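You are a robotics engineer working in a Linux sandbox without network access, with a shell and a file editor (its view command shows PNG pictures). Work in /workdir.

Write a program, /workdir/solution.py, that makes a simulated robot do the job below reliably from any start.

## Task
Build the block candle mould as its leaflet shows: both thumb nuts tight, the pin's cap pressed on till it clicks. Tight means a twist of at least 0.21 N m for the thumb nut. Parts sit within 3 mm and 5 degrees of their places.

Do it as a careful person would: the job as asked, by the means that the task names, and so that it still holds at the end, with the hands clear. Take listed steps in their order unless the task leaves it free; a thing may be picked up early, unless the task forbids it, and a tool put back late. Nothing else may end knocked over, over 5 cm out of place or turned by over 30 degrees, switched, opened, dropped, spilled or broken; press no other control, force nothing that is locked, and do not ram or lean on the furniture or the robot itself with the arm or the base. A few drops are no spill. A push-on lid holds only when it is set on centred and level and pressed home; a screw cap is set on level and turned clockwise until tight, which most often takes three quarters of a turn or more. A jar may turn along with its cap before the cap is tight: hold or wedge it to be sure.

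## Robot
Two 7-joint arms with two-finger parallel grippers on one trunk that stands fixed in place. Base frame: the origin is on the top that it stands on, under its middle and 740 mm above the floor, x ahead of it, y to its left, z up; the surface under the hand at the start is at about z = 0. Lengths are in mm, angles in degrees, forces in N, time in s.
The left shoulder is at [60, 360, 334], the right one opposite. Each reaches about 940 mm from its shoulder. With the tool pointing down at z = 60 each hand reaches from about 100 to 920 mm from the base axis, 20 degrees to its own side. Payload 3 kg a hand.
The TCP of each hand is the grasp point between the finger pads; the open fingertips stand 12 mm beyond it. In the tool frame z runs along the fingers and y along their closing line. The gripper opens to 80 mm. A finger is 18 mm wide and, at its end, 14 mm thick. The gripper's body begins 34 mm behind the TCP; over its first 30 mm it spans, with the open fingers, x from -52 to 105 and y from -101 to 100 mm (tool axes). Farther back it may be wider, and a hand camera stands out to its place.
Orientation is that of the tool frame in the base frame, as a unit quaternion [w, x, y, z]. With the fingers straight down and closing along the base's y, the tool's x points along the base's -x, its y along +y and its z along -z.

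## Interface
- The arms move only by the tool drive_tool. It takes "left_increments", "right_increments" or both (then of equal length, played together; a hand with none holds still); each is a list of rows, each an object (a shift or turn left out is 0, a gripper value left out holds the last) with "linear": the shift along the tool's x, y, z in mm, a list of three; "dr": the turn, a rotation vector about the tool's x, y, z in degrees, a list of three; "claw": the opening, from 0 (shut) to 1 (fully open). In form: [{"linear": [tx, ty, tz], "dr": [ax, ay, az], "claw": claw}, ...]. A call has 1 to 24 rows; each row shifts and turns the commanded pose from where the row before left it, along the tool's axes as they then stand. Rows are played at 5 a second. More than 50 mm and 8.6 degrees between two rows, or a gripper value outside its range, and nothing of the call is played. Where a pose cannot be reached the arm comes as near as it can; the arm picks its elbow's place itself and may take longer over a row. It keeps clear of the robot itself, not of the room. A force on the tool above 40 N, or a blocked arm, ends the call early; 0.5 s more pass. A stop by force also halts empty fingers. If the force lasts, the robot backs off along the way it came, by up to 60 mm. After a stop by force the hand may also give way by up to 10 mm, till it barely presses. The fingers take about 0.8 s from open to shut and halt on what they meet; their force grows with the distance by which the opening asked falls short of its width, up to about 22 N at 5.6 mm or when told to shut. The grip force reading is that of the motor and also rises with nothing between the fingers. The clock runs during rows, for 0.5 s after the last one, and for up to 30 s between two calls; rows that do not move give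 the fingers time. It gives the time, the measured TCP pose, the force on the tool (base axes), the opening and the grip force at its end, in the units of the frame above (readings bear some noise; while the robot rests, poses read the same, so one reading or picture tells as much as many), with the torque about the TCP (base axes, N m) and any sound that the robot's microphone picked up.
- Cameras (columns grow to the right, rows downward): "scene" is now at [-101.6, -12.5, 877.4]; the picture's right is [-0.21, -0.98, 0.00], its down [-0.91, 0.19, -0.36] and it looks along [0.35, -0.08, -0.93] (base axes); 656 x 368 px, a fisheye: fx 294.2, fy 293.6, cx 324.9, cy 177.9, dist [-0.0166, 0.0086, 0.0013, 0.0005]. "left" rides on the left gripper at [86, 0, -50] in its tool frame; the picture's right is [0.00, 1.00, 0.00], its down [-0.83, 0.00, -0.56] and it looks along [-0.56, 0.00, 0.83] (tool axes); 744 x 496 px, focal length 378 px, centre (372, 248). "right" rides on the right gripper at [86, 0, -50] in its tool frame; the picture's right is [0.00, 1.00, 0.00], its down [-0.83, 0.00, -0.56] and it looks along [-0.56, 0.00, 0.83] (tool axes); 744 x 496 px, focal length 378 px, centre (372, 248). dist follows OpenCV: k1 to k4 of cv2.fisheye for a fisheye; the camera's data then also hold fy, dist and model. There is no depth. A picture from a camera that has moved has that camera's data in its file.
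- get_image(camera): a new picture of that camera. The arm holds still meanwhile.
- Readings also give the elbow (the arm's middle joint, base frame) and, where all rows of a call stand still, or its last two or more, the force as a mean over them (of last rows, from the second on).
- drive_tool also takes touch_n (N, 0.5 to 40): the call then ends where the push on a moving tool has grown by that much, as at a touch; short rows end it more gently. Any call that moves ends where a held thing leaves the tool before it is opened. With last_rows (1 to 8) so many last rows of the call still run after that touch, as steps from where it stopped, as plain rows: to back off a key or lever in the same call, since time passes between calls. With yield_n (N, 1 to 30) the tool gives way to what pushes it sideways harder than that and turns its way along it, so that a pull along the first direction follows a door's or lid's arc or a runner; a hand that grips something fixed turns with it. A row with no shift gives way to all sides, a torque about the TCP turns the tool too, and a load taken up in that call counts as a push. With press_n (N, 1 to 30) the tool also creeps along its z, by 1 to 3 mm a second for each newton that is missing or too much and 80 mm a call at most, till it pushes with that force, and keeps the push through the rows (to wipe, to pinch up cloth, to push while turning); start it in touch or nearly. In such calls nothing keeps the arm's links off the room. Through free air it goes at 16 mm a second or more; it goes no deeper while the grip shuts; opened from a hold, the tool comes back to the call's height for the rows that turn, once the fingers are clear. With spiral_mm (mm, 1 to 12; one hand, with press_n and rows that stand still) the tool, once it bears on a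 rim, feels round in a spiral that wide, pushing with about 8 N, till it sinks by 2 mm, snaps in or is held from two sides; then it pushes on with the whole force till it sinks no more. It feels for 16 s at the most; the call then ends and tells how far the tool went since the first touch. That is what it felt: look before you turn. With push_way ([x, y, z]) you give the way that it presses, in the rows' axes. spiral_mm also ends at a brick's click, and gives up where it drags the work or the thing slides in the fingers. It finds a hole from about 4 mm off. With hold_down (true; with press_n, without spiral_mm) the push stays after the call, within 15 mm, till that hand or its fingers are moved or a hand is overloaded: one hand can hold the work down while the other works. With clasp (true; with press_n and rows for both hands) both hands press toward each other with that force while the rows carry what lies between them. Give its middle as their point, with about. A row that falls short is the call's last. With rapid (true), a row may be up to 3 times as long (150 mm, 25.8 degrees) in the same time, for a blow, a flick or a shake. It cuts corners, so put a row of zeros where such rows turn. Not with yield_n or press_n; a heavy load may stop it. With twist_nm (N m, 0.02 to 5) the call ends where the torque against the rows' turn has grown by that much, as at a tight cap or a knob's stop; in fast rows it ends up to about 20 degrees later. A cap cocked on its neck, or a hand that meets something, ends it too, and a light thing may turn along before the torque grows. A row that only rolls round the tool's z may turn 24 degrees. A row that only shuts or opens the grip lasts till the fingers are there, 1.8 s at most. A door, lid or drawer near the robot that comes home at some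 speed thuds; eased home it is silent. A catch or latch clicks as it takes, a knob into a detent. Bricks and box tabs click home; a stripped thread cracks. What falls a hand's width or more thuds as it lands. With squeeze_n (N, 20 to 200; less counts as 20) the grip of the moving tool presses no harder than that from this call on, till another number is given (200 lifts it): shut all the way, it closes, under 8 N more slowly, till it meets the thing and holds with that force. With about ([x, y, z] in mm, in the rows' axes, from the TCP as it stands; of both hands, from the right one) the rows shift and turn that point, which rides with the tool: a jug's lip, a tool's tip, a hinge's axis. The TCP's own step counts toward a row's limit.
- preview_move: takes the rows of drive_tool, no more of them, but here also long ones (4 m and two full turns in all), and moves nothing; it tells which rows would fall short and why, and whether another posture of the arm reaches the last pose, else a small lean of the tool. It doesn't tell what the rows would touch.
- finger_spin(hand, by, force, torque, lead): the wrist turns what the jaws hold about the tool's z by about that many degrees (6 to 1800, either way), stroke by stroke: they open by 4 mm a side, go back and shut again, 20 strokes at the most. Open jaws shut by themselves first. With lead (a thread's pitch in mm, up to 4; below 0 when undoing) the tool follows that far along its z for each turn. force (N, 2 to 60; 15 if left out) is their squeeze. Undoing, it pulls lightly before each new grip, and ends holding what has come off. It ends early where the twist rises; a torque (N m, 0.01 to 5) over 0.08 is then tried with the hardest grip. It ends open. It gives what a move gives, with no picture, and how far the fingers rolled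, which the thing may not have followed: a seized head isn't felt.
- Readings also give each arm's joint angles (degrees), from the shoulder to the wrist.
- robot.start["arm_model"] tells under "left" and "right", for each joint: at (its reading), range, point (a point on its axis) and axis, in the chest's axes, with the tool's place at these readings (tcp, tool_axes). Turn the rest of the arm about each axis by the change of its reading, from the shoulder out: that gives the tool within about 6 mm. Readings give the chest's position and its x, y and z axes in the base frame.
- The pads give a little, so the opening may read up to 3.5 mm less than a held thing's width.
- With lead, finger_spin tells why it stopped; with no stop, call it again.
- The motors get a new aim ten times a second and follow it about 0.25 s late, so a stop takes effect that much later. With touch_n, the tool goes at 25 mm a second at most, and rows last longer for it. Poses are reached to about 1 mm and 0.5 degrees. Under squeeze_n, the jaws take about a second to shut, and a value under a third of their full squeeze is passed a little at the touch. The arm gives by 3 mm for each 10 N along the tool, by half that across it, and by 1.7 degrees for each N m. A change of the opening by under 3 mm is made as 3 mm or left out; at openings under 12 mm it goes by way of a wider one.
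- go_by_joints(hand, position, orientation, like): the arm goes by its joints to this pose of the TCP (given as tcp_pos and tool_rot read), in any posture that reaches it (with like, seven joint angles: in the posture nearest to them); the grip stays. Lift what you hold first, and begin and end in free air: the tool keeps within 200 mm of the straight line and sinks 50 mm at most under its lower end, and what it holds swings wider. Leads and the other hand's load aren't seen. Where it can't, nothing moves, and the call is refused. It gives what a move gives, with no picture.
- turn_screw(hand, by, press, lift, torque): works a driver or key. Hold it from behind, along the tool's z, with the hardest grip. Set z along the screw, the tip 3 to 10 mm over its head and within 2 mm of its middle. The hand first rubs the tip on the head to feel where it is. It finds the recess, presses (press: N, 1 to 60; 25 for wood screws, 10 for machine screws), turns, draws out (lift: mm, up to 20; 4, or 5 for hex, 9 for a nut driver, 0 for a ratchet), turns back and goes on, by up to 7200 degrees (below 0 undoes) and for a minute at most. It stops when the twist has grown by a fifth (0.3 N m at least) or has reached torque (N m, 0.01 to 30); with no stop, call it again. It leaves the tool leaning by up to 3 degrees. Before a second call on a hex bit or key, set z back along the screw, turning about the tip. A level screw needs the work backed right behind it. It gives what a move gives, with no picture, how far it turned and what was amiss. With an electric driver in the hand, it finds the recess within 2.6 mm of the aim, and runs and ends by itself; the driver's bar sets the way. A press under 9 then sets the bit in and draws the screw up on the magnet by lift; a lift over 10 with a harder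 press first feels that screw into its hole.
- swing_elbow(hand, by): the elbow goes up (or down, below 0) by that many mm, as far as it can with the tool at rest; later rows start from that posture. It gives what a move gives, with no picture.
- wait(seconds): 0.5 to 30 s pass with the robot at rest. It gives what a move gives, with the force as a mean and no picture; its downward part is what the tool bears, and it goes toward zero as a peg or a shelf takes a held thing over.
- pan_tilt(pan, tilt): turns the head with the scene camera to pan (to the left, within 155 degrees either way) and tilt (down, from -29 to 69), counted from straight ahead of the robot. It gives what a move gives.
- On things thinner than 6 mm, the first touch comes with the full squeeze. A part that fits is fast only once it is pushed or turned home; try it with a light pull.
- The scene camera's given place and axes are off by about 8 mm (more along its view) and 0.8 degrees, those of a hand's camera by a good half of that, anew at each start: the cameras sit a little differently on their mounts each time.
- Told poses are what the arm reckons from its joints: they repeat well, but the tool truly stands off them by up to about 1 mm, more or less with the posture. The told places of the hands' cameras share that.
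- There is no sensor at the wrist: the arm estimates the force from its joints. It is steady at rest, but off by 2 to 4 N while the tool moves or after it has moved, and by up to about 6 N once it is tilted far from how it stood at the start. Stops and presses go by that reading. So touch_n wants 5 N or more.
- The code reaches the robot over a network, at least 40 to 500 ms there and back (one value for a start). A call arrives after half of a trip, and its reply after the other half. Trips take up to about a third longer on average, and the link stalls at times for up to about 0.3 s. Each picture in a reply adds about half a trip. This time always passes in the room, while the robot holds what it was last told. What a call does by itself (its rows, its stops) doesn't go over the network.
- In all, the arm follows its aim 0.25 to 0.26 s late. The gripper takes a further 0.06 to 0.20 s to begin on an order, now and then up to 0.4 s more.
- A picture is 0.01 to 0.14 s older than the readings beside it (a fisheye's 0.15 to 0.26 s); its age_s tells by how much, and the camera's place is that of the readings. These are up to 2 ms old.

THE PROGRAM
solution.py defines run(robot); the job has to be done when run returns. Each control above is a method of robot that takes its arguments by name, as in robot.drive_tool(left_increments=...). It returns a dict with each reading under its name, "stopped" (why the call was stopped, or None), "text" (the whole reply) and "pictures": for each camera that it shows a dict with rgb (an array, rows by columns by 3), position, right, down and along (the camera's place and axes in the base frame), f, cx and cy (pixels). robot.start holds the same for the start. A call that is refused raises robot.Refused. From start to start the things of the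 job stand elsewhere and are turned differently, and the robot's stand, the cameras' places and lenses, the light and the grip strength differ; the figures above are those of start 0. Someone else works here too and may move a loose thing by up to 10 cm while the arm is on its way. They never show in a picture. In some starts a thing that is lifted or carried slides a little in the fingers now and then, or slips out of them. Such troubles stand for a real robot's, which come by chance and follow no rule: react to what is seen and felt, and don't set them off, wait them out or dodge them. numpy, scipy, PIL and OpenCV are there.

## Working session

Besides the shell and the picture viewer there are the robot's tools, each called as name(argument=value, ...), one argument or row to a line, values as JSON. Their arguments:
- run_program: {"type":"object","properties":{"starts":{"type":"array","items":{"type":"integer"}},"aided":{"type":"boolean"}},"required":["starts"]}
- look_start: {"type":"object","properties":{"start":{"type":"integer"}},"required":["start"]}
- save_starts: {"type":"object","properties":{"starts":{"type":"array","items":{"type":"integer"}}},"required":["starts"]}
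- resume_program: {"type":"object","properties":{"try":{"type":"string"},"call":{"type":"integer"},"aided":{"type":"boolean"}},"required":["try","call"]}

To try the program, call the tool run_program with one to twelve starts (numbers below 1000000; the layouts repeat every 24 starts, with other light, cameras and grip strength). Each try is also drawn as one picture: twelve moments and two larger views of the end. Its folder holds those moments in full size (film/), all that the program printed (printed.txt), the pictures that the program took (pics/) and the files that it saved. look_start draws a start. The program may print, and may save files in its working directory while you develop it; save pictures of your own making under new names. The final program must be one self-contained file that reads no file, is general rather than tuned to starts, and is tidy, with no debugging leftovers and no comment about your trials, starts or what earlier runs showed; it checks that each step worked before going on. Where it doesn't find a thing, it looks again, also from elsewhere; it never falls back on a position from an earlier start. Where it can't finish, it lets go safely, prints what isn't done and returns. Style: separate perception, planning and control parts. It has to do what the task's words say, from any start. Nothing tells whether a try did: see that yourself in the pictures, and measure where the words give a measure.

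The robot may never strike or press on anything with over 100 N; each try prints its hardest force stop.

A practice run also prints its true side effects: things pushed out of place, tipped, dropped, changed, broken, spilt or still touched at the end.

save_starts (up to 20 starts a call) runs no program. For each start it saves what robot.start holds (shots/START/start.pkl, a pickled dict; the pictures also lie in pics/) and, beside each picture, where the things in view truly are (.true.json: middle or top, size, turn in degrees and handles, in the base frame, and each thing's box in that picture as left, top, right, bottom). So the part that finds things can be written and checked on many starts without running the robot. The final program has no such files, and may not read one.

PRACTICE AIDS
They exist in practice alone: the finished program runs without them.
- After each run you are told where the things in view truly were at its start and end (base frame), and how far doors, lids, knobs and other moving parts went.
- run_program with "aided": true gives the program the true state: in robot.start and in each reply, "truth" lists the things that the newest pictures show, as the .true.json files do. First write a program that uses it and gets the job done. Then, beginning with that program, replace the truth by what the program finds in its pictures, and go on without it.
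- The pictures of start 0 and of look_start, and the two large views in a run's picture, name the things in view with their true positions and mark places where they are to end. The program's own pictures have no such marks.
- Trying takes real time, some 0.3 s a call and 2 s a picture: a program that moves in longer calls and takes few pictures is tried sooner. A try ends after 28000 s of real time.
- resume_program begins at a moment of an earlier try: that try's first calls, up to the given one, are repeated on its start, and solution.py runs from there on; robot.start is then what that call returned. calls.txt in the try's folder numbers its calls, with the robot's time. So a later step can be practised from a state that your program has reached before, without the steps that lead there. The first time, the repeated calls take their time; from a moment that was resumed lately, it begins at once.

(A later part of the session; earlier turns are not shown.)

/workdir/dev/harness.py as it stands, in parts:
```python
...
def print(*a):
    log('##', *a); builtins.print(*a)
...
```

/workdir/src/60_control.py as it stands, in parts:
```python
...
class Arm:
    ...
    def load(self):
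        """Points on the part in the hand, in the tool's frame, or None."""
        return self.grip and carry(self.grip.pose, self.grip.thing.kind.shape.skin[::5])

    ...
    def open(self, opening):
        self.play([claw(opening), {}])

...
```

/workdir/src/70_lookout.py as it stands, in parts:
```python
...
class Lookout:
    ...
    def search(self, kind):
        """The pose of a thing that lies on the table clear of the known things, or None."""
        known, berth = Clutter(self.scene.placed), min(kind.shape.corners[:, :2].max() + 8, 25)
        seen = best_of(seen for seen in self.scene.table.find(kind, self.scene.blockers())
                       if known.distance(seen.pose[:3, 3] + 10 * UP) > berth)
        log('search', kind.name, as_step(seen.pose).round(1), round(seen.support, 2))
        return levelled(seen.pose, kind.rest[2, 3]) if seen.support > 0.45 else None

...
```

resume_program(
  try="043_start73",
  call=1024,
  aided=true,
)

```text
start 73: the program ran to its end; ended at 1908 s after 21 calls; force stops 2, the hardest at 43 N; side effects: bm nut1 is still touched; picture: runs/047_start73/film.png
truly, at the start (base frame, mm): mould base middle [382.0, -413.0, 69.0], turned -43.0 degrees; wick pin middle [378.0, -266.0, 64.0], turned 88.0 degrees; corner post middle [407.0, -165.0, 55.0], turned -92.0 degrees; corner post middle [405.0, -215.0, 55.0], turned -92.0 degrees; corner post middle [357.0, -163.0, 55.0], turned -92.0 degrees; corner post middle [355.0, -213.0, 55.0], turned -92.0 degrees; fluted mould wall middle [306.0, -186.0, 48.0], turned -92.0 degrees; fluted mould wall middle [268.0, -184.0, 48.0], turned -92.0 degrees; smooth mould wall middle [230.0, -183.0, 48.0], turned -92.0 degrees; smooth mould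 wall middle [192.0, -181.0, 48.0], turned -92.0 degrees; top frame middle [410.0, -628.0, 17.0], turned -88.0 degrees; centring bar middle [322.0, -631.0, 16.0], turned -88.0 degrees; mould leaflet middle [630.0, -443.0, 133.0], turned -87.0 degrees; white interlocking candle middle [405.0, -52.0, 17.0], turned -85.0 degrees; frame rest middle [384.0, -629.0, 6.0], turned -88.0 degrees; brown interlocking candle middle [405.0, 40.0, 17.0], turned -96.0 degrees
truly, at the end (base frame, mm): mould base middle [401.0, -414.0, 69.0], turned -51.0 degrees; mould pad middle [400.0, -414.0, 24.0], turned 39.0 degrees; wick pin middle [400.0, -415.0, 85.0], turned 169.0 degrees; corner post middle [469.0, -440.0, 56.0], turned -51.0 degrees; corner post middle [406.0, -362.0, 57.0], turned -141.0 degrees; corner post middle [396.0, -465.0, 57.0], turned -51.0 degrees; corner post middle [351.0, -409.0, 57.0], turned 129.0 degrees; fluted mould wall middle [378.0, -386.0, 64.0], turned -139.0 degrees; fluted mould wall middle [427.0, -438.0, 63.0], turned -94.0 degrees; smooth mould wall middle [429.0, -389.0, 64.0], turned -50.0 degrees; smooth mould wall middle [323.0, -473.0, 13.0], turned -75.0 degrees; top frame middle [401.0, -414.0, 113.0], turned 129.0 degrees; centring bar middle [401.0, -413.0, 122.0], turned -51.0 degrees; thumb nut middle [450.0, -475.0, 132.0], turned 3.0 degrees; mould leaflet middle [630.0, -443.0, 133.0], turned -87.0 degrees; frame rest middle [384.0, -629.0, 6.0], turned -88.0 degrees
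truly, parts that move: light switch rocker turns from -7 (shut) to 7 (open) degrees: 7 at the start, 7 to 7 on the way, 7 at the end
z [0. 0.] F [ 2.2  1.1 -1.7] M [-0.07  0.39  0.12] w 35.8 [ -7  -5  -9 158  -1  27 -17]  
4 1877s drive r 9  p [ 440.2 -463.3  145.3] z [ 0. -0.] F [6.3 9.5 0.5] M [-0.02  0.38  0.18] w 25.3 [-11  -5  -4 158  -1  27  44]  
  stroke {} None 25.3 11 60
5 1880s drive r 9  p [ 437.7 -466.1  145.8] z [0. 0.] F [ 2.2  0.7 -2.1] M [-0.1   0.49  0.12] w 35.2 [ -7  -5  -9 158  -1  27 -17]  
6 image right
7 1883s drive r 9 {'twist_nm': 0.25} p [ 440.4 -463.4  145.7] z [ 0.01 -0.01] F [5.8 9.6 0.7] M [-0.11  0.37  0.32] w 25.0 [-11  -5  -4 158  -1  27  44]  
  stroke {'twist_nm': 0.25} None 25.0 11 60
8 1886s drive r 9  p [ 438.2 -466.4  145.4] z [0. 0.] F [ 1.9 -0.7 -0.7] M [0.01 0.39 0.04] w 35.8 [ -7  -5  -9 158  -1  27 -17]  
9 image right
10 1888s drive r 9 {'twist_nm': 0.25} p [ 438.3 -464.9  145.8] z [ 0. -0.] F [ 1.2 -0.1 -0.7] M [0.08 0.32 0.09] w 25.0 [ -9  -5  -7 158  -2  27   8] stopped in row 6 (right hand): the torque grew by the amount asked; the commanded pose is now the measured one 
  stroke {'twist_nm': 0.25} stopped in row 6 (right hand): the torque grew by the amount asked; the commanded pose is now the measured one 25.0 1 24
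11 1890s drive r 5  p [ 438.1 -466.7  145.4] z [0.   0.01] F [ 0.9  1.1 -1.7] M [-0.1   0.27  0.12] w 35.8   
12 image right
13 1893s drive r 9 {'twist_nm': 0.25} p [ 438.6 -464.4  145.6] z [0. 0.] F [1.3 0.3 0.1] M [0.07 0.29 0.08] w 26.9 [ -9  -5  -6 158  -1  27  17] stopped in row 7 (right hand): the torque grew by the amount asked; the commanded pose is now the measured one 
  stroke {'twist_nm': 0.25} stopped in row 7 (right hand): the torque grew by the amount asked; the commanded pose is now the measured one 26.9 1 34
14 1895s drive r 6  p [ 438.2 -466.2  145.2] z [0.01 0.  ] F [ 1.3 -0.2 -1.5] M [0.08 0.36 0.15] w 35.8   
15 image right
16 1898s drive r 9  p [ 439.9 -463.4  145.7] z [ 0.01 -0.  ] F [ 4.3 10.3  0.7] M [0.09 0.31 0.57] w 25.1 [-11  -5  -5 158  -1  27  42]  
  stroke {} None 25.1 11 58
17 1901s drive r 9  p [ 438.1 -466.9  145.1] z [0.   0.01] F [ 0.5  1.1 -0.7] M [-0.19  0.26  0.15] w 35.0 [ -7  -5  -9 158  -1  27 -18]  
18 image right
19 1904s drive r 9  p [ 437.5 -461.5  146.2] z [0.01 0.  ] F [-2.8 18.1  5.7] M [0.11 0.08 0.59] w 22.1 [-11  -5  -4 158  -1  27  42]  
  stroke {} None 22.1 19 59
20 1908s drive r 9  p [ 436.3 -469.1  145.2] z [0.   0.01] F [-5.6 -7.9 -0.4] M [-0.27  0.22 -0.13] w 37.0 [ -7  -5  -9 158   0  27 -18]  
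the grip on a nut was 22 mm wide and pushed with 19 N
21 image right
```

```bash
cd /workdir; for r in runs/038_*; do echo $r; grep -B1 '^  stroke' $r/log.txt | grep -v '^--' | python3 -c "
import sys,re
L=sys.stdin.read().split('\n'); out=[]
for a,b in zip(L,L[1:]):
    if b.startswith('  stroke') and not a.startswith('  stroke'):
        m=re.search(r' M \[([^\]]*)\]',a); f=re.search(r' F \[([^\]]*)\]',a); t=b.split()
        out.append(('T' if 'twist' in b else 'p', 'stopped' in b, float(m.group(1).split()[2]) if m else 0, t[-3],t[-2],t[-1]))
# print ends
for k,o in enumerate(out):
    if o[0]=='T' or any(p[0]=='T' for p in out[max(k-3,0):k]) or (k+1<len(out) and out[k+1][0]=='T'): print(f'{o[0]}{\"*\" if o[1] else \"\"}({o[2]},w{o[3]},F{o[4]},{o[5]})',end=' ')
    if o[0]=='p' and k>=3 and out[k-3][0]=='T' and out[k-2][0]=='p': print()
"; done
```

```text
runs/038_start48
p(-0.03,w27.0,F3,60) T(-0.1,w27.0,F1,60) T*(-0.25,w25.5,F0,18) T*(-0.35,w25.5,F1,18) T*(-0.17,w25.5,F1,18) p(0.15,w27.2,F5,60) p(0.07,w27.2,F5,60) p(0.02,w27.2,F5,60) 
p(-0.05,w25.5,F6,60) T(0.03,w27.0,F6,60) T(0.11,w27.0,F4,60) T*(-0.32,w25.5,F1,9) T*(-0.07,w25.5,F1,12) T*(-0.21,w25.5,F1,14) p(0.02,w27.0,F3,60) p(0.03,w27.0,F5,60) p(0.0,w27.0,F4,60) 
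runs/038_start50
p(-0.09,w25.5,F1,60) T(-0.02,w26.9,F4,60) T(0.13,w27.3,F4,60) T(0.13,w25.5,F5,60) T*(-0.15,w25.5,F2,35) T*(0.0,w26.2,F1,0) T*(-0.07,w25.5,F1,0) p(0.44,w25.9,F5,59) p(0.6,w25.9,F1,59) p(0.52,w25.5,F5,59) 
runs/038_start56
p(0.15,w27.3,F5,60) T(0.08,w25.7,F5,60) T(0.01,w27.3,F6,60) T(0.08,w27.3,F2,60) T(0.26,w25.7,F4,60) T(0.06,w25.7,F5,60) T*(-0.01,w25.7,F2,24) T*(0.08,w25.4,F1,33) T*(-0.03,w27.3,F4,3) p(0.34,w27.0,F4,60) p(0.36,w27.0,F4,60) p(0.37,w27.0,F5,59) 
p(0.03,w25.4,F1,60) T*(-0.19,w25.4,F2,15) T*(-0.07,w25.4,F2,22) T*(-0.15,w25.4,F2,23) p(-0.01,w27.3,F5,59) p(0.08,w27.3,F3,59) p(0.01,w27.3,F5,59) 
runs/038_start57
p(-0.2,w27.1,F3,60) T(-0.11,w25.5,F4,60) T(0.03,w27.1,F3,60) T(-0.12,w27.3,F4,60) T*(-0.06,w25.5,F3,6) T*(-0.25,w25.5,F3,9) T*(-0.22,w25.5,F3,14) p(-0.12,w25.7,F6,60) p(-0.32,w25.7,F4,60) p(-0.29,w25.7,F4,60) 
p(0.02,w27.3,F5,60) T(-0.09,w27.1,F3,60) T(-0.18,w25.5,F3,60) T(-0.15,w25.7,F2,60) T*(-0.16,w26.8,F3,4) T*(-0.36,w25.5,F3,37) T*(-0.15,w27.1,F3,4) p(0.23,w27.5,F5,60) p(0.2,w27.3,F3,60) p(0.03,w27.3,F2,60) 
runs/038_start60
p(-0.07,w26.9,F3,60) T(-0.05,w25.5,F3,60) T(-0.1,w25.5,F1,60) T*(-0.14,w25.5,F1,31) T*(0.25,w26.9,F2,2) T*(0.09,w26.2,F2,1) p(0.36,w26.6,F1,60) p(0.33,w26.6,F2,60) p(0.31,w26.6,F1,59) 
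p(0.12,w25.5,F2,61) T(0.12,w26.9,F5,60) T*(0.05,w27.3,F3,47) T*(-0.03,w27.3,F2,4) T*(0.2,w27.3,F3,2) p(0.41,w26.9,F3,60) p(0.27,w26.9,F2,60) p(0.26,w26.9,F2,60) 
runs/038_start63
runs/038_start66
p(-0.09,w26.7,F15,60) T(0.03,w27.3,F3,60) T(0.0,w25.5,F8,60) T(-0.06,w27.0,F7,60) T(-0.16,w27.0,F5,60) T*(0.02,w25.5,F6,7) T*(-0.01,w25.5,F2,16) T*(-0.08,w25.5,F7,31) p(0.24,w27.0,F7,59) p(0.23,w27.0,F9,59) p(0.22,w27.0,F10,59) 
runs/038_start69
p(0.1,w26.9,F1,61) T(0.03,w25.3,F1,60) T(-0.07,w26.9,F2,60) T(-0.06,w26.9,F1,60) T(0.03,w25.3,F1,60) T(0.15,w26.9,F2,60) T*(-0.17,w26.9,F3,6) T*(0.26,w25.6,F1,2) T*(-0.2,w25.3,F1,1) p(0.28,w25.3,F0,59) p(0.32,w25.3,F2,59) p(0.29,w25.3,F2,59) 
p(0.3,w26.9,F2,60) T(0.37,w25.3,F5,60) T(0.17,w26.9,F6,60) T(0.23,w26.9,F5,60) T*(0.18,w25.3,F2,7) T*(0.07,w25.3,F2,16) T*(0.02,w25.3,F3,16) p(0.35,w26.9,F3,60) p(0.35,w26.9,F4,59) p(0.26,w26.9,F6,60) 
```

```bash
cd /workdir; cat dev/rp.py; cat tmp/e9.py | head -40; for s in 74 83; do echo == $s; cat runs/043_start$s/printed.txt; done; cat dev/pp.py
```

```text
# helpers to replay the pictures of a final (harness-free) run
exec(open('/workdir/dev/world.py').read()); import os
def log(*a): print(*a)
class Rec:
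    def __init__(s,run,base):
        s.d=f'/workdir/runs/{run}/pics'; s.F={int(os.path.basename(f).split('_')[0]):f for f in sorted(glob.glob(s.d+'/*_right.json')+glob.glob(s.d+'/*_left.json'))}
        st=pickle.load(open('/workdir/shots/0/start.pkl','rb')); s.told=inverse(tool_pose(st,'right'))@camera_pose(st['pictures']['right']); s.mount={'right':s.told,'left':s.told}
        f=f'/workdir/tmp/mount_{run}.npy'
        if not os.path.exists(f):
            vs=[s.view(k) for k in sorted(s.F)[3:12]]; seen=[track([v],BASE.shape,base,UNCALIBRATED,()) for v in vs]; ok=[i for i,x in enumerate(seen) if x.support>0.6]
            m,sc=true_mount([vs[i] for i in ok],[seen[i].pose for i in ok]); print('cal',len(ok),sc); np.save(f,m)
        s.mount['right']=np.load(f)
    def view(s,k,opening=30):
        f=s.F[k]; j=json.load(open(f)); j['rgb']=cv2.imread(f[:-4]+'png')[:,:,::-1]
        return View(j,camera_pose(j)@inverse(s.told),s.mount['right' if 'right' in f else 'left'],opening)
exec(open('/workdir/dev/rp.py').read())
R=Rec('043_start86',upright(304,-81,0,-91)); base=Thing(BASE,upright(304,-81,0,-91)); S=Scene(); pad=Thing(PAD,shift(z=17),base); pin=Thing(PIN,shift(z=26),base); S.things=[base,pad,pin]
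ks=[k for k in sorted(R.F) if 170<=k<=260]; Lk=Lookout(S,None,None)
for a,b in zip(ks,ks[1:]):
    vs=[R.view(a,13),R.view(b,13)]
    if min(np.linalg.norm(v.eye[:2]-[304,-81]) for v in vs)>170: continue
    Lk.follow(vs,base); s=track(vs,PIN.shape,pin.anchor,slacks(pin)[0],S.blockers(pin)); w=track(vs,PIN.shape,pin.anchor,slacks(pin)[1],S.blockers(pin)); print(a,b,vs[0].eye.round(),round(s.support,2),round(w.support,2),s.points)
== 74
Trouble: the base is not seen where it should be.
The base is found 1 mm from where it was thought to be, tilted by 0 degrees.
The cap is found 1 mm from where it was thought to be, tilted by 0 degrees.
The mould is built.
== 83
Trouble: the left arm would fall short on its way down.
Trouble: the left arm would fall short on its way down.
Trouble: the base is not seen where it should be.
The base is found 1 mm from where it was thought to be, tilted by 0 degrees.
Trouble: the base is not seen where it should be.
The base is found 2 mm from where it was thought to be, tilted by 0 degrees.
The nut is found 0 mm from where it was thought to be, tilted by 1 degrees.
Trouble: the base is not seen where it should be.
The base is found 0 mm from where it was thought to be, tilted by 0 degrees.
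The mould is built.
# pp.py run scale ids... : montage of a run's own pictures; with no ids lists them with the camera's place
import sys,glob,json,os,cv2,numpy as np
d=f'/workdir/runs/{sys.argv[1]}/pics'; F={int(os.path.basename(f).split('_')[0]):f for f in sorted(glob.glob(d+'/*.json')) if 'scene' not in f}
if len(sys.argv)==4 and '-' in sys.argv[3]:
    a,b=map(int,sys.argv[3].split('-'))
    print(' '.join(f"{k}{os.path.basename(F[k]).split('_')[1][0]}{np.round(json.load(open(F[k]))['position']).astype(int).tolist()}".replace(' ','') for k in sorted(F) if a<=k<=b))
else:
    s=float(sys.argv[2]); ims=[]
    for k in map(int,sys.argv[3:]):
        im=cv2.resize(cv2.imread(F[k][:-4]+'png'),None,fx=s,fy=s,interpolation=cv2.INTER_CUBIC if s>1 else cv2.INTER_AREA); cv2.putText(im,str(k),(4,18),0,0.6,(0,255,255),2); ims.append(im)
    n=max(1,1500//ims[0].shape[1]); ims+=[ims[0]*0]*(-len(ims)%n)
    cv2.imwrite('/workdir/tmp/m.png',np.vstack([np.hstack(ims[i:i+n]) for i in range(0,len(ims),n)]))
```

```bash
cd /workdir; cat src/30_perception.py
```

```text
# ================================================================================================
# Perception
# ================================================================================================

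# Spans of hue (degrees), saturation, and brightness as a share of the picture's median.
PAINTS = {
    'metal': ((0, 360), (0, 0.3), (0.25, 9)), 'paper': ((0, 360), (0, 0.35), (0.5, 9)),
    'black': ((0, 360), (0, 0.45), (0, 0.7)), 'wood': ((18, 48), (0.2, 0.75), (0.3, 9)),
    'pink': ((305, 368), (0.12, 0.6), (0.5, 9)), 'red': ((345, 378), (0.4, 1), (0.3, 9)),
    'brass': ((25, 62), (0.5, 1), (0.3, 9)), 'teal': ((140, 215), (0.12, 1), (0.15, 9)),
    'amber': ((20, 55), (0.2, 0.9), (0.25, 9)),
}
LYING = (4, 4, 0.7, 0.3, 0.3, 4)  # how far a first guess at a thing on the table may be off
UNSEEN = 0.35  # what an edge counts for where a picture can't show it


@dataclass
class Sighting:
    pose: np.ndarray
    support: float  # the share of the edge points in view that lie on an edge of the picture
    points: int
    on: object = None  # the thing in whose seat or slot it is seen


def best_of(sightings):
    return max(sightings, key=lambda seen: seen.support, default=Sighting(shift(), 0.0, 0))


class View:
    """One picture of a hand camera, with the pose of the tool and the camera's place on it."""

    def __init__(self, picture, tool, mount, opening):
        self.rgb = picture['rgb'].astype(np.float32)
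        self.focal, self.centre = float(picture['f']), np.array([picture['cx'], picture['cy']]) - 0.5
        self.tool, self.mount, self.opening = tool, mount, opening
        self.in_front = [(tool, hand_solids(opening)[:6])]
        self._maps = {}

    def past(self, pose, solids):
        """The same picture, blind also where it shows a part in the hand."""
        view = copy.copy(self)
        view.in_front, view._maps = [*self.in_front, (pose, solids)], {}
        return view

    @property
    def camera(self):
        return self.tool @ self.mount

    @property
    def eye(self):
        return self.camera[:3, 3]

    def pixels(self, points):
        local = (points - self.eye) @ self.camera[:3, :3]
        return local[..., :2] / np.maximum(local[..., 2:], 1e-3) * self.focal + self.centre

    def cells(self, points):
        """Rows and columns of points; those outside the picture fall on its border."""
        at = np.clip(self.pixels(points) + 0.5, 0, np.array(self.rgb.shape[1::-1]) - 1).astype(int)
        return at[..., 1], at[..., 0]

    def sample(self, image, points, shifts, ways=None):
        """An image's values at some points, with a row for each shift that moves them.

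        With ways at the points, the image has a layer for each eighth of a half turn.
        """
        axes, (height, width) = self.camera[:3, :3].T, image.shape[-2:]
        x, y, depth = np.float32(axes @ (points - self.eye).T)[:, None] + np.float32(axes @ shifts.T)[:, :, None]
        depth = np.maximum(depth, 1e-3)
        x, y, (column, row) = x / depth, y / depth, (self.centre + 0.5).tolist()
        cells = (np.int32(np.clip(y * self.focal + row, 0, height - 1)) * width
                 + np.int32(np.clip(x * self.focal + column, 0, width - 1)))
        if ways is not None:
            across, down, away = np.float32(axes @ ways.T)
            cells += (np.int32(cv2.phase(across - x * away, down - y * away) * (8 / np.pi) + 0.5) & 7) * height * width
        return image.take(cells)

    def _kept(self, key, make):
        if key not in self._maps:
            self._maps[key] = make()
        return self._maps[key]

    @property
    def blind(self):
        """The picture's border, and where it shows the fingers."""
        def make():
            mask = np.ones(self.rgb.shape[:2], np.uint8)
            mask[6:-6, 6:-6] = 0
            for pose, solids in self.in_front:
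                for solid in solids:
                    skin = carry(pose, box_skin(solid, 20))
                    ahead = self.pixels(skin[(skin - self.eye) @ self.camera[:3, 2] > 10])
                    if len(ahead):
                        cv2.fillConvexPoly(mask, cv2.convexHull(ahead.round().astype(np.int32)), 1)
            return cv2.dilate(mask, np.ones((5, 5), np.uint8)) > 0
        return self._kept('blind', make)

    def painted(self, paint):
        """1 where the picture shows a paint, 0 where it doesn't, a half where it is blind or dazzled."""
        def make():
            hue, saturation, value = cv2.split(cv2.cvtColor(cv2.blur(self.rgb, (3, 3)), cv2.COLOR_RGB2HSV))
            hues, *spans = PAINTS[paint]
            mask = (hue - hues[0]) % 360 <= hues[1] - hues[0]
            for levels, (low, high) in zip((saturation, value / np.median(value[~self.blind])), spans):
                mask &= (levels >= low) & (levels <= high)
            glare = (value > 235) & ~mask
            return np.where(self.blind | glare, 0.5, mask).astype(np.float32)
        return self._kept(paint, make)

    def edge_maps(self, spread):
        """For eight ways of an edge: how clear an edge of that way lies within so many pixels, up to 255."""
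        def make():
            smooth = cv2.GaussianBlur(self.rgb, (0, 0), 0.8)
            gx, gy = (cv2.Sobel(smooth, -1, *order, scale=1 / 8) for order in ((1, 0), (0, 1)))
            rises = [np.linalg.norm(gy * np.float32(np.cos(way)) - gx * np.float32(np.sin(way)), axis=2)
                     for way in np.arange(8) * np.pi / 8]
            disc = cv2.getStructuringElement(cv2.MORPH_ELLIPSE, (2 * spread + 1,) * 2)
            maps = []
            for k in range(8):
                clear = np.clip((rises[k] - 1.5 * rises[k - 4] - 1) / 8, 0, 1)
                clear = cv2.blur(cv2.dilate(clear, disc), (spread | 1, spread | 1))
                maps.append(np.uint8(255 * np.where(self.blind, UNSEEN, clear)))
            return np.array(maps)
        return self._kept(spread, make)

    def sees(self, points, blockers):
        """Which points are in the picture and behind none of the (pose, boxes) blockers."""
        seen, rays = ~self.blind[self.cells(points)], self.eye - points
        lengths = np.linalg.norm(rays, axis=1)
        for pose, solids in blockers:
            starts = pose[:3, :3].T @ (points - pose[:3, 3]).T
            paces = 1 / (pose[:3, :3].T @ rays.T / lengths + 1e-9)
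            low, high = ((solids[:, side, :, None] + 0.3 - 0.6 * side - starts) * paces for side in (0, 1))
            enter, leave = np.minimum(low, high).max(axis=1), np.maximum(low, high).min(axis=1)
            seen &= ~((leave > 1.5) & (enter < np.minimum(leave, lengths))).any(axis=0)
        return seen

    def edge_offsets(self, at, across, reach):
        """How far across, in pixels, the picture's edge lies from each point, and if there is one."""
        steps = np.arange(-reach - 1, reach + 1.01, 0.5)
        beside = np.array([-1, 0, 1])[:, None] * (across[:, None, None, ::-1] * [1, -1])
        grid = at[:, None, None] + steps[:, None, None] * across[:, None, None] + beside
        samples = cv2.remap(self.rgb, grid.reshape(len(at), -1, 2).astype(np.float32), None, cv2.INTER_CUBIC)
        profile = samples.reshape(len(at), len(steps), 3, 3).mean(axis=2)
        rise = np.linalg.norm(profile[:, 2:] - profile[:, :-2], axis=2)
        before, here, after, steps = rise[:, :-2], rise[:, 1:-1], rise[:, 2:], steps[2:-2]
        merit = here * (here >= before) * (here >= after) * np.exp(-0.5 * (steps / reach) ** 2)
        best = np.arange(len(at)), merit.argmax(axis=1)
        bend = np.minimum(before - 2 * here + after, -1e-6)[best]
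        return steps[best[1]] + np.clip(0.25 * (before - after)[best] / bend, -0.25, 0.25), merit[best] > 6

    def outline(self, shape, pose, blockers):
        """The edge points of a shape that this picture should show, and the edges' ways."""
        points, ways = shape.seen_from(carry(inverse(pose), self.eye))
        seen = self.sees(carry(pose, points), [*blockers, (pose, shape.solids)])
        return points[seen], ways[seen]


def fit(views, shape, start, pivot, slack, blockers=(), reaches=(4, 3, 2, 1.5, 1.5)):
    """Draws a pose onto the pictures' edges. Slack is how far it may be off, in the pivot's axes."""
    def placed(step):
        return pivot @ nudge(step) @ inverse(pivot) @ start

    step, stiffness = np.zeros(6), 1 / np.square(slack)
    for reach in reaches:
        pose, rows = placed(step), [np.zeros((0, 8))]
        for view in views:
            points, ways = view.outline(shape, pose, blockers)
            if len(points):
                at = view.pixels(carry(pose, points))
                across = unit(view.pixels(carry(pose, points + 0.1 * ways)) - at)[:, ::-1] * [1, -1]
                slopes = [((view.pixels(carry(placed(step + small), points)) - at) * across).sum(axis=1)
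                          for small in np.eye(6) * 0.01]
                rows.append(np.c_[np.transpose(slopes) / 0.01, np.transpose(view.edge_offsets(at, across, reach))])
        rows = np.concatenate(rows)
        slopes, offsets, found, change = rows[:, :6], rows[:, 6], rows[:, 7] > 0, np.zeros(6)
        for _ in range(5):
            weights = found / (1 + ((offsets - slopes @ change) / max(0.35, reach / 4)) ** 2)
            change = np.linalg.solve(slopes.T * weights @ slopes + np.diag(stiffness),
                                     slopes.T * weights @ offsets - stiffness * step)
        step = step + change
    on_edge = found & (np.abs(offsets - slopes @ change) < 0.8)
    return Sighting(placed(step), on_edge.sum() / max(len(rows), 1), len(rows))


class Template:
    """Some of the edge points that pictures should show of a shape at one pose, for trying poses like it."""

    def __init__(self, views, shape, pose, grain, blockers, count=80):
        self.parts = []
        for view in views:
            points, ways = view.outline(shape, pose, blockers)
            if len(points):
                share = len(points) / len(shape.seen_from(carry(inverse(pose), view.eye))[0]) / len(views)
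                some = np.linspace(0, len(points) - 1, min(len(points), count)).astype(int)
                spread = int(np.clip(0.7 * grain * view.focal / np.linalg.norm(view.eye - pose[:3, 3]), 1, 6))
                self.parts.append((view, view.edge_maps(spread), points[some], ways[some], share))

    def merit(self, pose, shifts):
        """How well the points lie on the pictures' edges, for each shift that moves a pose."""
        merit = np.full(len(shifts), UNSEEN)
        for view, maps, points, ways, share in self.parts:
            clear = view.sample(maps, carry(pose, points), shifts, ways @ pose[:3, :3].T)
            merit += share * (clear.sum(axis=1) / (255 * len(points)) - UNSEEN)
        return merit


def paint_merit(views, kind, pose, shifts=np.zeros((1, 3))):
    """The share of a thing's spots that show its paint, when it is moved by each of the shifts."""
    spots = carry(pose, kind.spots)
    return np.mean([view.sample(view.painted(kind.paint), spots, shifts).mean(axis=1) for view in views], axis=0)


def likely_poses(views, shape, trials, grain, blockers, span=50, count=80):
    """Trials are pairs of a pose and shifts for it. Gives the best of every patch and lie, best first.

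    One template with a count of points serves for all the shifts within a span.
    """
    best = {}
    for pose, shifts in trials:
        groups = (shifts[:, :2] + span / 2) // span @ [1, 1000]
        for near in (shifts[groups == group] for group in np.unique(groups)):
            merit = Template(views, shape, shift(*near.mean(axis=0)) @ pose, grain, blockers, count).merit(pose, near)
            for k in np.argsort(-merit)[:6]:
                key = *((near[k, :2] + pose[:2, 3]) // 50), *np.round(1.4 * pose[:3, 2])
                if merit[k] > best.get(key, (-1,))[0]:
                    best[key] = merit[k], shift(*near[k]) @ pose
    return [pose for _, pose in sorted(best.values(), key=lambda pair: -pair[0])]


def lattice(step, *halves):
    """Points a step apart in a box around the origin."""
    axes = [np.arange(-(half // step), half // step + 1) * step for half in halves]
    return np.stack(np.meshgrid(*axes, indexing='ij'), -1).reshape(-1, len(halves)).astype(float)


def track(views, shape, pose, slack, blockers, pivot=None):
    """Finds a shape about where it should be: tries poses within twice the slack, then fits the best."""
    pivot = pose if pivot is None else pivot
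    corners = carry(inverse(pivot) @ pose, shape.corners)
    levers = np.radians([np.linalg.norm(np.delete(corners, axis, 1), axis=1).max() for axis in range(3)])
    spans = 2 * np.r_[slack[:3], levers * slack[3:]]
    grain = max(2.5 * np.linalg.norm(views[-1].eye - pose[:3, 3]) / views[-1].focal, spans.max() / 6.1)
    template = Template(views, shape, pose, grain, blockers)
    shifts, trials = lattice(grain, *spans[:3]) @ pivot[:3, :3].T, []
    for swing in lattice(grain, *spans[3:]):
        turned = pivot @ turn(*swing / levers) @ inverse(pivot) @ pose
        merit = template.merit(turned, shifts)
        merit -= 0.02 * (np.linalg.norm(shifts, axis=1) + np.linalg.norm(swing)) / spans.max()
        trials.append((merit.max(), shift(*shifts[merit.argmax()]) @ turned))
    starts = [pose, *(start for _, start in sorted(trials, key=lambda trial: -trial[0])[:2])]
    return best_of(fit(views, shape, start, pivot, slack, blockers, (6, 4, 3, 2, 1.5, 1.5)) for start in starts)


def find_again(views, shape, pose, slack, wide_slack, blockers, pivot=None, margin=0.15):
    """Tracks a shape that should not have moved. Gives the sighting and whether it clearly did move."""
    steady = track(views, shape, pose, slack, blockers, pivot)
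    if steady.support < 1 - margin:
        moved = track(views, shape, pose, wide_slack, blockers, pivot)
        if moved.support > steady.support + margin:
            return moved, True
    return steady, False


class Grip:
    """A part in a hand, and what the hand's pictures show of how it sits there."""
    FIRM, SLID = (0.2, 0.6, 0.2, 0.5, 0.1, 0.5), (0.6, 0.6, 1, 0.5, 1.5, 0.5)  # slacks in the tool's axes

    def __init__(self, side, thing, hold, pose, opening):
        self.side, self.thing, self.planned, self.opening = side, thing, hold, opening
        squared = as_step(pose @ hold.pose) * [1, 0, 1, 0, 1, 0]  # the pads centre the part and square it up
        self.pose = self.anchor = nudge(squared) @ inverse(hold.pose)
        self.stops = 0  # how often the part has stopped above its place
        self.squash = np.diag([1, opening / hold.width if thing.kind is PAD else 1, 1, 1])

    @property
    def hold(self):
        if self.planned.rough or is_near(self.planned.pose, inverse(self.pose), 1.5, 1.5):
            return self.planned
        return Hold(inverse(self.pose), self.planned.width)

    def watch(self, view):
        """Fits the part to a picture of its hand. Gives the picture for looking past the part."""
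        shape, frame = self.thing.kind.shape, view.tool @ self.squash
        steady = track([view], shape, frame @ self.anchor, self.FIRM, (), view.tool)
        seen = self.slipped(view, steady) or steady
        if seen.support > 0.4:
            self.pose = inverse(frame) @ seen.pose
            self.pose[:3, :3] = Rotation.from_matrix(self.pose[:3, :3]).as_matrix()
            if seen is not steady:
                log('  SLID', as_step(self.pose @ inverse(self.anchor)))
                self.anchor = self.pose
        return view.past(view.tool @ self.pose, shape.solids)

    def slipped(self, view, steady):
        """A sighting of the part slid down or swung between the pads, if that fits a picture clearly better."""
        shape, hinge, skin = self.thing.kind.shape, view.tool[:3, 1], carry(self.anchor, self.thing.kind.shape.skin)
        down = unit(hinge[2] * hinge - UP + 0.01 * view.tool[:3, 2])
        depth = np.clip(14 - skin[np.abs(skin[:, 0]) < 12, 2].min(initial=4), 0, 26)
        steps = lattice(1, 4, 0, 26)
        steps = steps[(steps[:, 2] >= -7) & (steps[:, 2] <= depth)]
        shifts = steps @ [np.cross(hinge, down), hinge, down]
        oddness = 0.012 * np.abs(steps[:, 0]) + np.maximum(0.002 * steps[:, 2], -0.012 * steps[:, 2])
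        template, trials = Template([view], shape, shift(*down * depth / 3) @ steady.pose, 1.4, (), 160), []
        for swing in lattice(min(np.degrees(1.4 / np.linalg.norm(skin, axis=1).max()), 3), 32)[:, 0]:
            swung, odd = view.tool @ turn(y=swing) @ inverse(view.tool) @ steady.pose, oddness + 0.002 * abs(swing)
            merit = template.merit(swung, shifts) - odd
            trials += [(merit[k], np.r_[steps[k], swing / 2], shift(*shifts[k]) @ swung, odd[k])
                       for k in np.argsort(-merit)[:3]]

        def worth(seen):
            return (seen.support * min(1, seen.points / 40) + template.merit(seen.pose, np.zeros((1, 3)))[0]) / 2

        best, most, tried = None, worth(steady) + 0.04, []
        for _, step, start, odd in sorted(trials, key=lambda trial: -trial[0]):
            if len(tried) < 5 and all(np.abs(step - other).max() > 2 for other in tried):
                tried.append(step)
                seen = fit([view], shape, start, view.tool, self.SLID, (), (3, 2, 1.5, 1.5))
                if worth(seen) - odd > most:
                    best, most = seen, worth(seen) - odd
        return best


def true_mount(views, poses):
    """The camera's place on the tool that lets a thing's poses in several pictures agree best, and their scatter."""
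    def misses(steps):
        mount, pose = views[0].mount @ nudge(steps[:6]), poses[0] @ nudge(steps[6:])
        return np.array([as_step(inverse(pose) @ view.tool @ mount @ inverse(view.camera) @ seen)
                         for view, seen in zip(views, poses)])

    def weighed(steps):
        return np.r_[(misses(steps) / [0.25, 0.25, 0.35, 0.15, 0.15, 0.05]).ravel(),
                     steps[:6] / [5, 5, 5, 0.35, 0.35, 0.35]]

    steps = least_squares(weighed, np.zeros(12), loss='soft_l1').x
    return views[0].mount @ nudge(steps[:6]), float(np.sqrt(np.mean(misses(steps)[:, :3] ** 2)))


def credit(views, kind, seen, share=0.0):
    """A sighting with its support lessened where the paint is wrong, or less than a share of the thing shows."""
    facing = sum(len(kind.shape.seen_from(carry(inverse(seen.pose), view.eye))[0]) for view in views)
    seen.support *= min(1, seen.points / max(30, share * facing)) * (1 + paint_merit(views, kind, seen.pose)[0]) / 2
    return seen


def fullest(kind, sightings):
    """The best sighting or, where a thing shows alike either way up, the one there that explains most edges."""
    best = best_of(sightings)
    middle = Thing(kind, best.pose).middle
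    rivals = [seen for seen in sightings if np.linalg.norm(Thing(kind, seen.pose).middle - middle) < 8]
    return max(rivals, key=lambda seen: seen.support * seen.points ** 0.15, default=best)


def attitudes(kind, yaw, step, spin_step):
    """Turns about its middle, some steps apart, that cover all the ways in which a thing can lie."""
    for tilt in np.linspace(0, kind.steepest, round(kind.steepest / step) + 1):
        sine = np.sin(np.radians(tilt))
        span = 360 if sine > 0.01 else kind.period
        spins = np.linspace(0, kind.period, max(1, round(kind.period * sine / spin_step)), endpoint=False)
        for swing in np.linspace(-span / 2, span / 2, max(1, round(span / step)), endpoint=False):
            for spin in spins:
                yield turn(z=yaw + swing) @ turn(x=tilt) @ turn(z=spin) @ shift(z=-kind.height / 2)


class Ground:
    """The heights of the known things around a point of the table."""
    GRAIN, CELLS, WINDOW = 2.0, 300, 175

    def __init__(self, middle, supports):
        self.middle, heights = middle, np.zeros(self.CELLS ** 2, np.float32)
        self.corner = middle - self.GRAIN * self.CELLS / 2
        for pose, solids in supports:
            points = carry(pose, np.concatenate([box_skin(solid, 0.7 * self.GRAIN) for solid in solids]))
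            points = points[np.abs(points - middle)[:, :2].max(axis=1) < self.GRAIN * (self.CELLS / 2 - 1)]
            np.maximum.at(heights, self._cells(points - self.corner), points[:, 2])
        self.heights = cv2.erode(heights.reshape(self.CELLS, -1), np.ones((3, 3)))

    def _cells(self, steps):
        return np.round(steps[:, :2] / self.GRAIN).astype(int) @ [self.CELLS, 1]

    def resting(self, shape, pose, shifts):
        """Level shifts, each raised till the shape just rests on the ground."""
        skin = carry(pose, shape.skin)
        skin = skin[np.argsort(skin[:, 2])]
        underside = skin[np.unique(skin[:, :2] // 6 @ [1, 1000], return_index=True)[1]]
        cells = self._cells(underside - self.corner)[:, None] + self._cells(shifts)
        rises = self.heights.take(cells, mode='clip') - np.float32(underside[:, 2:])
        return np.c_[shifts[:, :2], rises.max(axis=0)]

    def find(self, views, kind, shape, yaw, blockers):
        """Sightings of a thing that lies anyhow on this ground, the likeliest first."""
        reach = np.hypot(kind.girth, kind.height / 2)
        grain = np.clip(reach / 8, 3, 6)
        step, spin_step = np.minimum(np.degrees(1.5 * grain / np.array([reach, kind.girth])), 30)
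        window, column, trials = lattice(grain, self.WINDOW, self.WINDOW, 0), np.outer(np.arange(2, 150, 4), UP), []
        tint = np.mean([view.sample(view.painted(kind.paint), column + self.middle, window) for view in views], axis=0)
        window = window[cKDTree(window[tint.max(axis=1) > 0.45]).query(window)[0] < reach]
        for pose in (shift(*self.middle) @ pose for pose in attitudes(kind, yaw, step, spin_step)):
            shifts = self.resting(kind.shape, pose, window)
            trials.append((pose, shifts[paint_merit(views, kind, pose, shifts) >= 0.4]))
        trials = [(pose, lattice(grain / 2, *[grain / 2] * 3))
                  for pose in likely_poses(views, shape, trials, grain, (), 999, 36)[:120]]
        lean, spin = step / 2 if kind.steepest else 0.05, spin_step / 2 if kind.period else 0.01
        slack = np.array([*[grain / 2] * 3, lean, lean, spin])
        for pose in likely_poses(views, shape, trials, 0.7 * grain, blockers)[:16]:
            seen = track(views, shape, pose, slack, blockers, pose @ shift(z=kind.height / 2))
            gap = abs(self.resting(kind.shape, seen.pose, np.zeros((1, 3)))[0, 2])
            seen.support *= 1 - np.clip(gap - 1, 0, 5) / 20
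            yield seen


class Table:
    """Where pictures from above show the table top bare, and where something covers it."""
    GRAIN, CORNER, CELLS = 3.0, np.array([-90.0, -870.0]), (250, 460)

    def __init__(self, views):
        self.views = views
        grid = np.dstack([np.indices(self.CELLS).transpose(1, 2, 0) * self.GRAIN + self.CORNER,
                          np.zeros(self.CELLS)])
        before_robot = (np.abs(grid[..., :2] - [280, -80]) < [200, 380]).all(axis=2)
        bare = np.zeros(self.CELLS, np.uint8)
        for view in views:
            cells = view.cells(grid)
            tint = np.log(cv2.blur(view.rgb, (3, 3))[cells] + 1) @ [[-0.5, 0.5], [1, 0], [-0.5, -0.5]]
            seen = ~view.blind[cells]
            sample = tint[seen & before_robot]
            green, warm = np.median(sample[sample[:, 0] > np.percentile(sample[:, 0], 45)], axis=0)
            bare |= seen & (np.abs(tint - [1.3 * green, warm]) < [0.78 * green, 0.07]).all(axis=2)
        _, labels, stats, _ = cv2.connectedComponentsWithStats(cv2.morphologyEx(bare, cv2.MORPH_OPEN, np.ones((3, 3))))
        bare = np.uint8((labels > 0) & (stats[labels, cv2.CC_STAT_AREA] > 1000))
        top = cv2.fillConvexPoly(np.zeros_like(bare), cv2.convexHull(cv2.findNonZero(bare)), 1)
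        self.points, self.covered = grid[top > 0], grid[top > bare]
        self._room = cv2.distanceTransform(bare, cv2.DIST_L2, 5) * self.GRAIN

    def room(self, points):
        """How far the table is bare around each point."""
        cells = np.clip((points[..., :2] - self.CORNER) / self.GRAIN + 0.5, 0, np.subtract(self.CELLS, 1)).astype(int)
        return self._room[cells[..., 0], cells[..., 1]]

    def strangers(self, clutter):
        """Points on whatever covers the table ahead of the robot's feet, away from the known things."""
        points = self.covered[(np.abs(self.covered[:, 0] - 320) < 140)]
        return points[clutter.distance(points) > 40][::2] + [0, 0, 36]

    def find(self, kind, blockers, where=None, yaws=None):
        """Sightings of a kind that lies by itself on the table, best first."""
        grain = self.GRAIN * (2 if np.ptp(kind.shape.corners, axis=0).max() > 150 else 1)
        small = kind.girth < 20  # such a thing may pass for bare table, whose colour it mirrors
        where, trials = (self.points if small else self.covered) if where is None else where, []
        where = where[((where[:, :2] - self.CORNER) % grain == 0).all(axis=1)]
        rest = shift(*-carry(kind.rest, kind.spots[0])[:2]) @ kind.rest
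        step = np.degrees(1.5 * grain / np.linalg.norm(carry(rest, kind.shape.skin)[:, :2], axis=1).max())
        for yaw in np.arange(*(yaws or (0, kind.period or 1)), step):
            pose, shifts = turn(z=yaw) @ rest, where
            for spot in () if small else carry(pose, kind.spots):
                shifts = shifts[self.room(shifts + spot) <= 2 * self.GRAIN]
            shifts = shifts[self._apartness(kind, pose, shifts) >= 0.3]
            trials.append((pose, shifts[paint_merit(self.views, kind, pose, shifts) >= 0.45]))
        found = []
        for pose in likely_poses(self.views, kind.shape, trials, grain, blockers)[:8]:
            seen = credit(self.views, kind, fit(self.views, kind.shape, pose, shift(*pose[:3, 3]), LYING, blockers))
            alone = self._apartness(kind, seen.pose)[0]
            seen.support *= min(1, 0.5 + alone) if kind.girth > 40 else min(1, 0.06 + alone) ** 2
            found.append(seen)
        return sorted(found, key=lambda seen: -seen.support)

    def _apartness(self, kind, pose, shifts=np.zeros((1, 3))):
        """The share of a band around a thing in which the table is bare."""
        corners = carry(pose, kind.shape.corners)[:, :2].astype(np.float32)
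        middle, size, angle = cv2.minAreaRect(corners)
        band = cv2.boxPoints((middle, np.add(size, 18), angle))
        sides = np.roll(band, -1, axis=0) - band
        counts = np.round(16 * np.linalg.norm(sides, axis=1) / np.linalg.norm(sides, axis=1).sum())
        band = np.concatenate([corner + np.outer(np.arange(0.5, count) / count, side)
                               for corner, side, count in zip(band, sides, counts)])
        return (self.room(band + shifts[:, None, :2]) > 0).mean(axis=1)
```

```bash
cd /workdir; for s in 73 74 83; do echo == $s; python3 - <<EOF
import glob,json,os,numpy as np
d='/workdir/runs/043_start$s/pics'; F={int(os.path.basename(f).split('_')[0]):f for f in sorted(glob.glob(d+'/*.json')) if 'scene' not in f}
ks=sorted(F); P={k:np.array(json.load(open(F[k]))['position']) for k in ks}
o=P[ks[1]] if ks[0]==0 else P[ks[0]]
for i,k in enumerate(ks):
    if i>3 and np.linalg.norm(P[k]-o)<15: print('overview',k,'before:',[(j,os.path.basename(F[j]).split('_')[1][0],P[j].round().astype(int).tolist()) for j in ks[i-3:i]])
EOF
done; python3 - <<'EOF'
import pickle
L=pickle.load(open('/workdir/dev/layouts.pkl','rb'))
for l in (1,2,11):
    x=L[l]
    print(l,[ (t['name'],t.get('middle'),t.get('turn')) for t in x if 'base' in t['name']] if isinstance(x,list) else x.get('mould base', list(x.items())[:2]))
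EOF
```

```text
== 73
overview 143 before: [(124, 'r', [439, -354, 207]), (137, 'r', [441, -351, 248]), (139, 'r', [442, -351, 382])]
overview 331 before: [(311, 'r', [498, -474, 218]), (314, 'r', [496, -469, 176]), (316, 'r', [496, -470, 167])]
overview 361 before: [(343, 'r', [371, -352, 217]), (345, 'r', [370, -352, 175]), (347, 'r', [371, -353, 167])]
overview 389 before: [(372, 'r', [375, -473, 218]), (374, 'r', [376, -474, 175]), (376, 'r', [374, -475, 167])]
overview 417 before: [(401, 'r', [497, -470, 216]), (403, 'r', [496, -470, 176]), (405, 'r', [496, -471, 166])]
overview 445 before: [(429, 'r', [496, -469, 216]), (431, 'r', [496, -470, 176]), (433, 'r', [496, -471, 167])]
overview 469 before: [(455, 'r', [497, -470, 381]), (457, 'r', [497, -470, 216]), (459, 'r', [498, -472, 178])]
overview 616 before: [(602, 'r', [354, -249, 381]), (605, 'r', [353, -247, 210]), (607, 'r', [354, -247, 170])]
overview 905 before: [(891, 'r', [325, -738, 82]), (897, 'r', [325, -737, 363]), (901, 'r', [462, -488, 362])]
overview 1108 before: [(1009, 'r', [353, -469, 381]), (1011, 'r', [353, -469, 262]), (1013, 'r', [353, -469, 221])]
== 74
overview 953 before: [(923, 'l', [419, -194, 215]), (947, 'l', [419, -192, 266]), (949, 'l', [419, -192, 381])]
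== 83
overview 793 before: [(781, 'l', [301, -296, 361]), (786, 'l', [355, -166, 361]), (788, 'l', [355, -166, 241])]
overview 836 before: [(821, 'l', [354, -167, 192]), (830, 'l', [354, -168, 242]), (832, 'l', [355, -167, 362])]
overview 990 before: [(976, 'r', [506, -58, 89]), (982, 'r', [506, -57, 381]), (986, 'r', [289, -239, 381])]
1 [(382.0, -413.0, 69.0, -43.0)]
2 [(385.0, -112.0, 69.0, 91.0)]
11 [(319.0, -158.0, 69.0, -88.0)]
```

```bash
cd /workdir; python3 dev/pp.py 043_start73 0.65 901; cp tmp/m.png tmp/a.png; python3 dev/pp.py 043_start74 0.65 947 949; cp tmp/m.png tmp/b.png; python3 dev/pp.py 043_start83 0.65 786 788 830 832 986; python3 -c "
import cv2,numpy as np
a,b,c=[cv2.imread(f'/workdir/tmp/{n}.png') for n in 'abm']
w=a.shape[1]//3
cv2.imwrite('/workdir/tmp/m.png',np.vstack([np.hstack([a[:,:w],b[:,:2*w]]),c]))"
```

```text
(no output)
```

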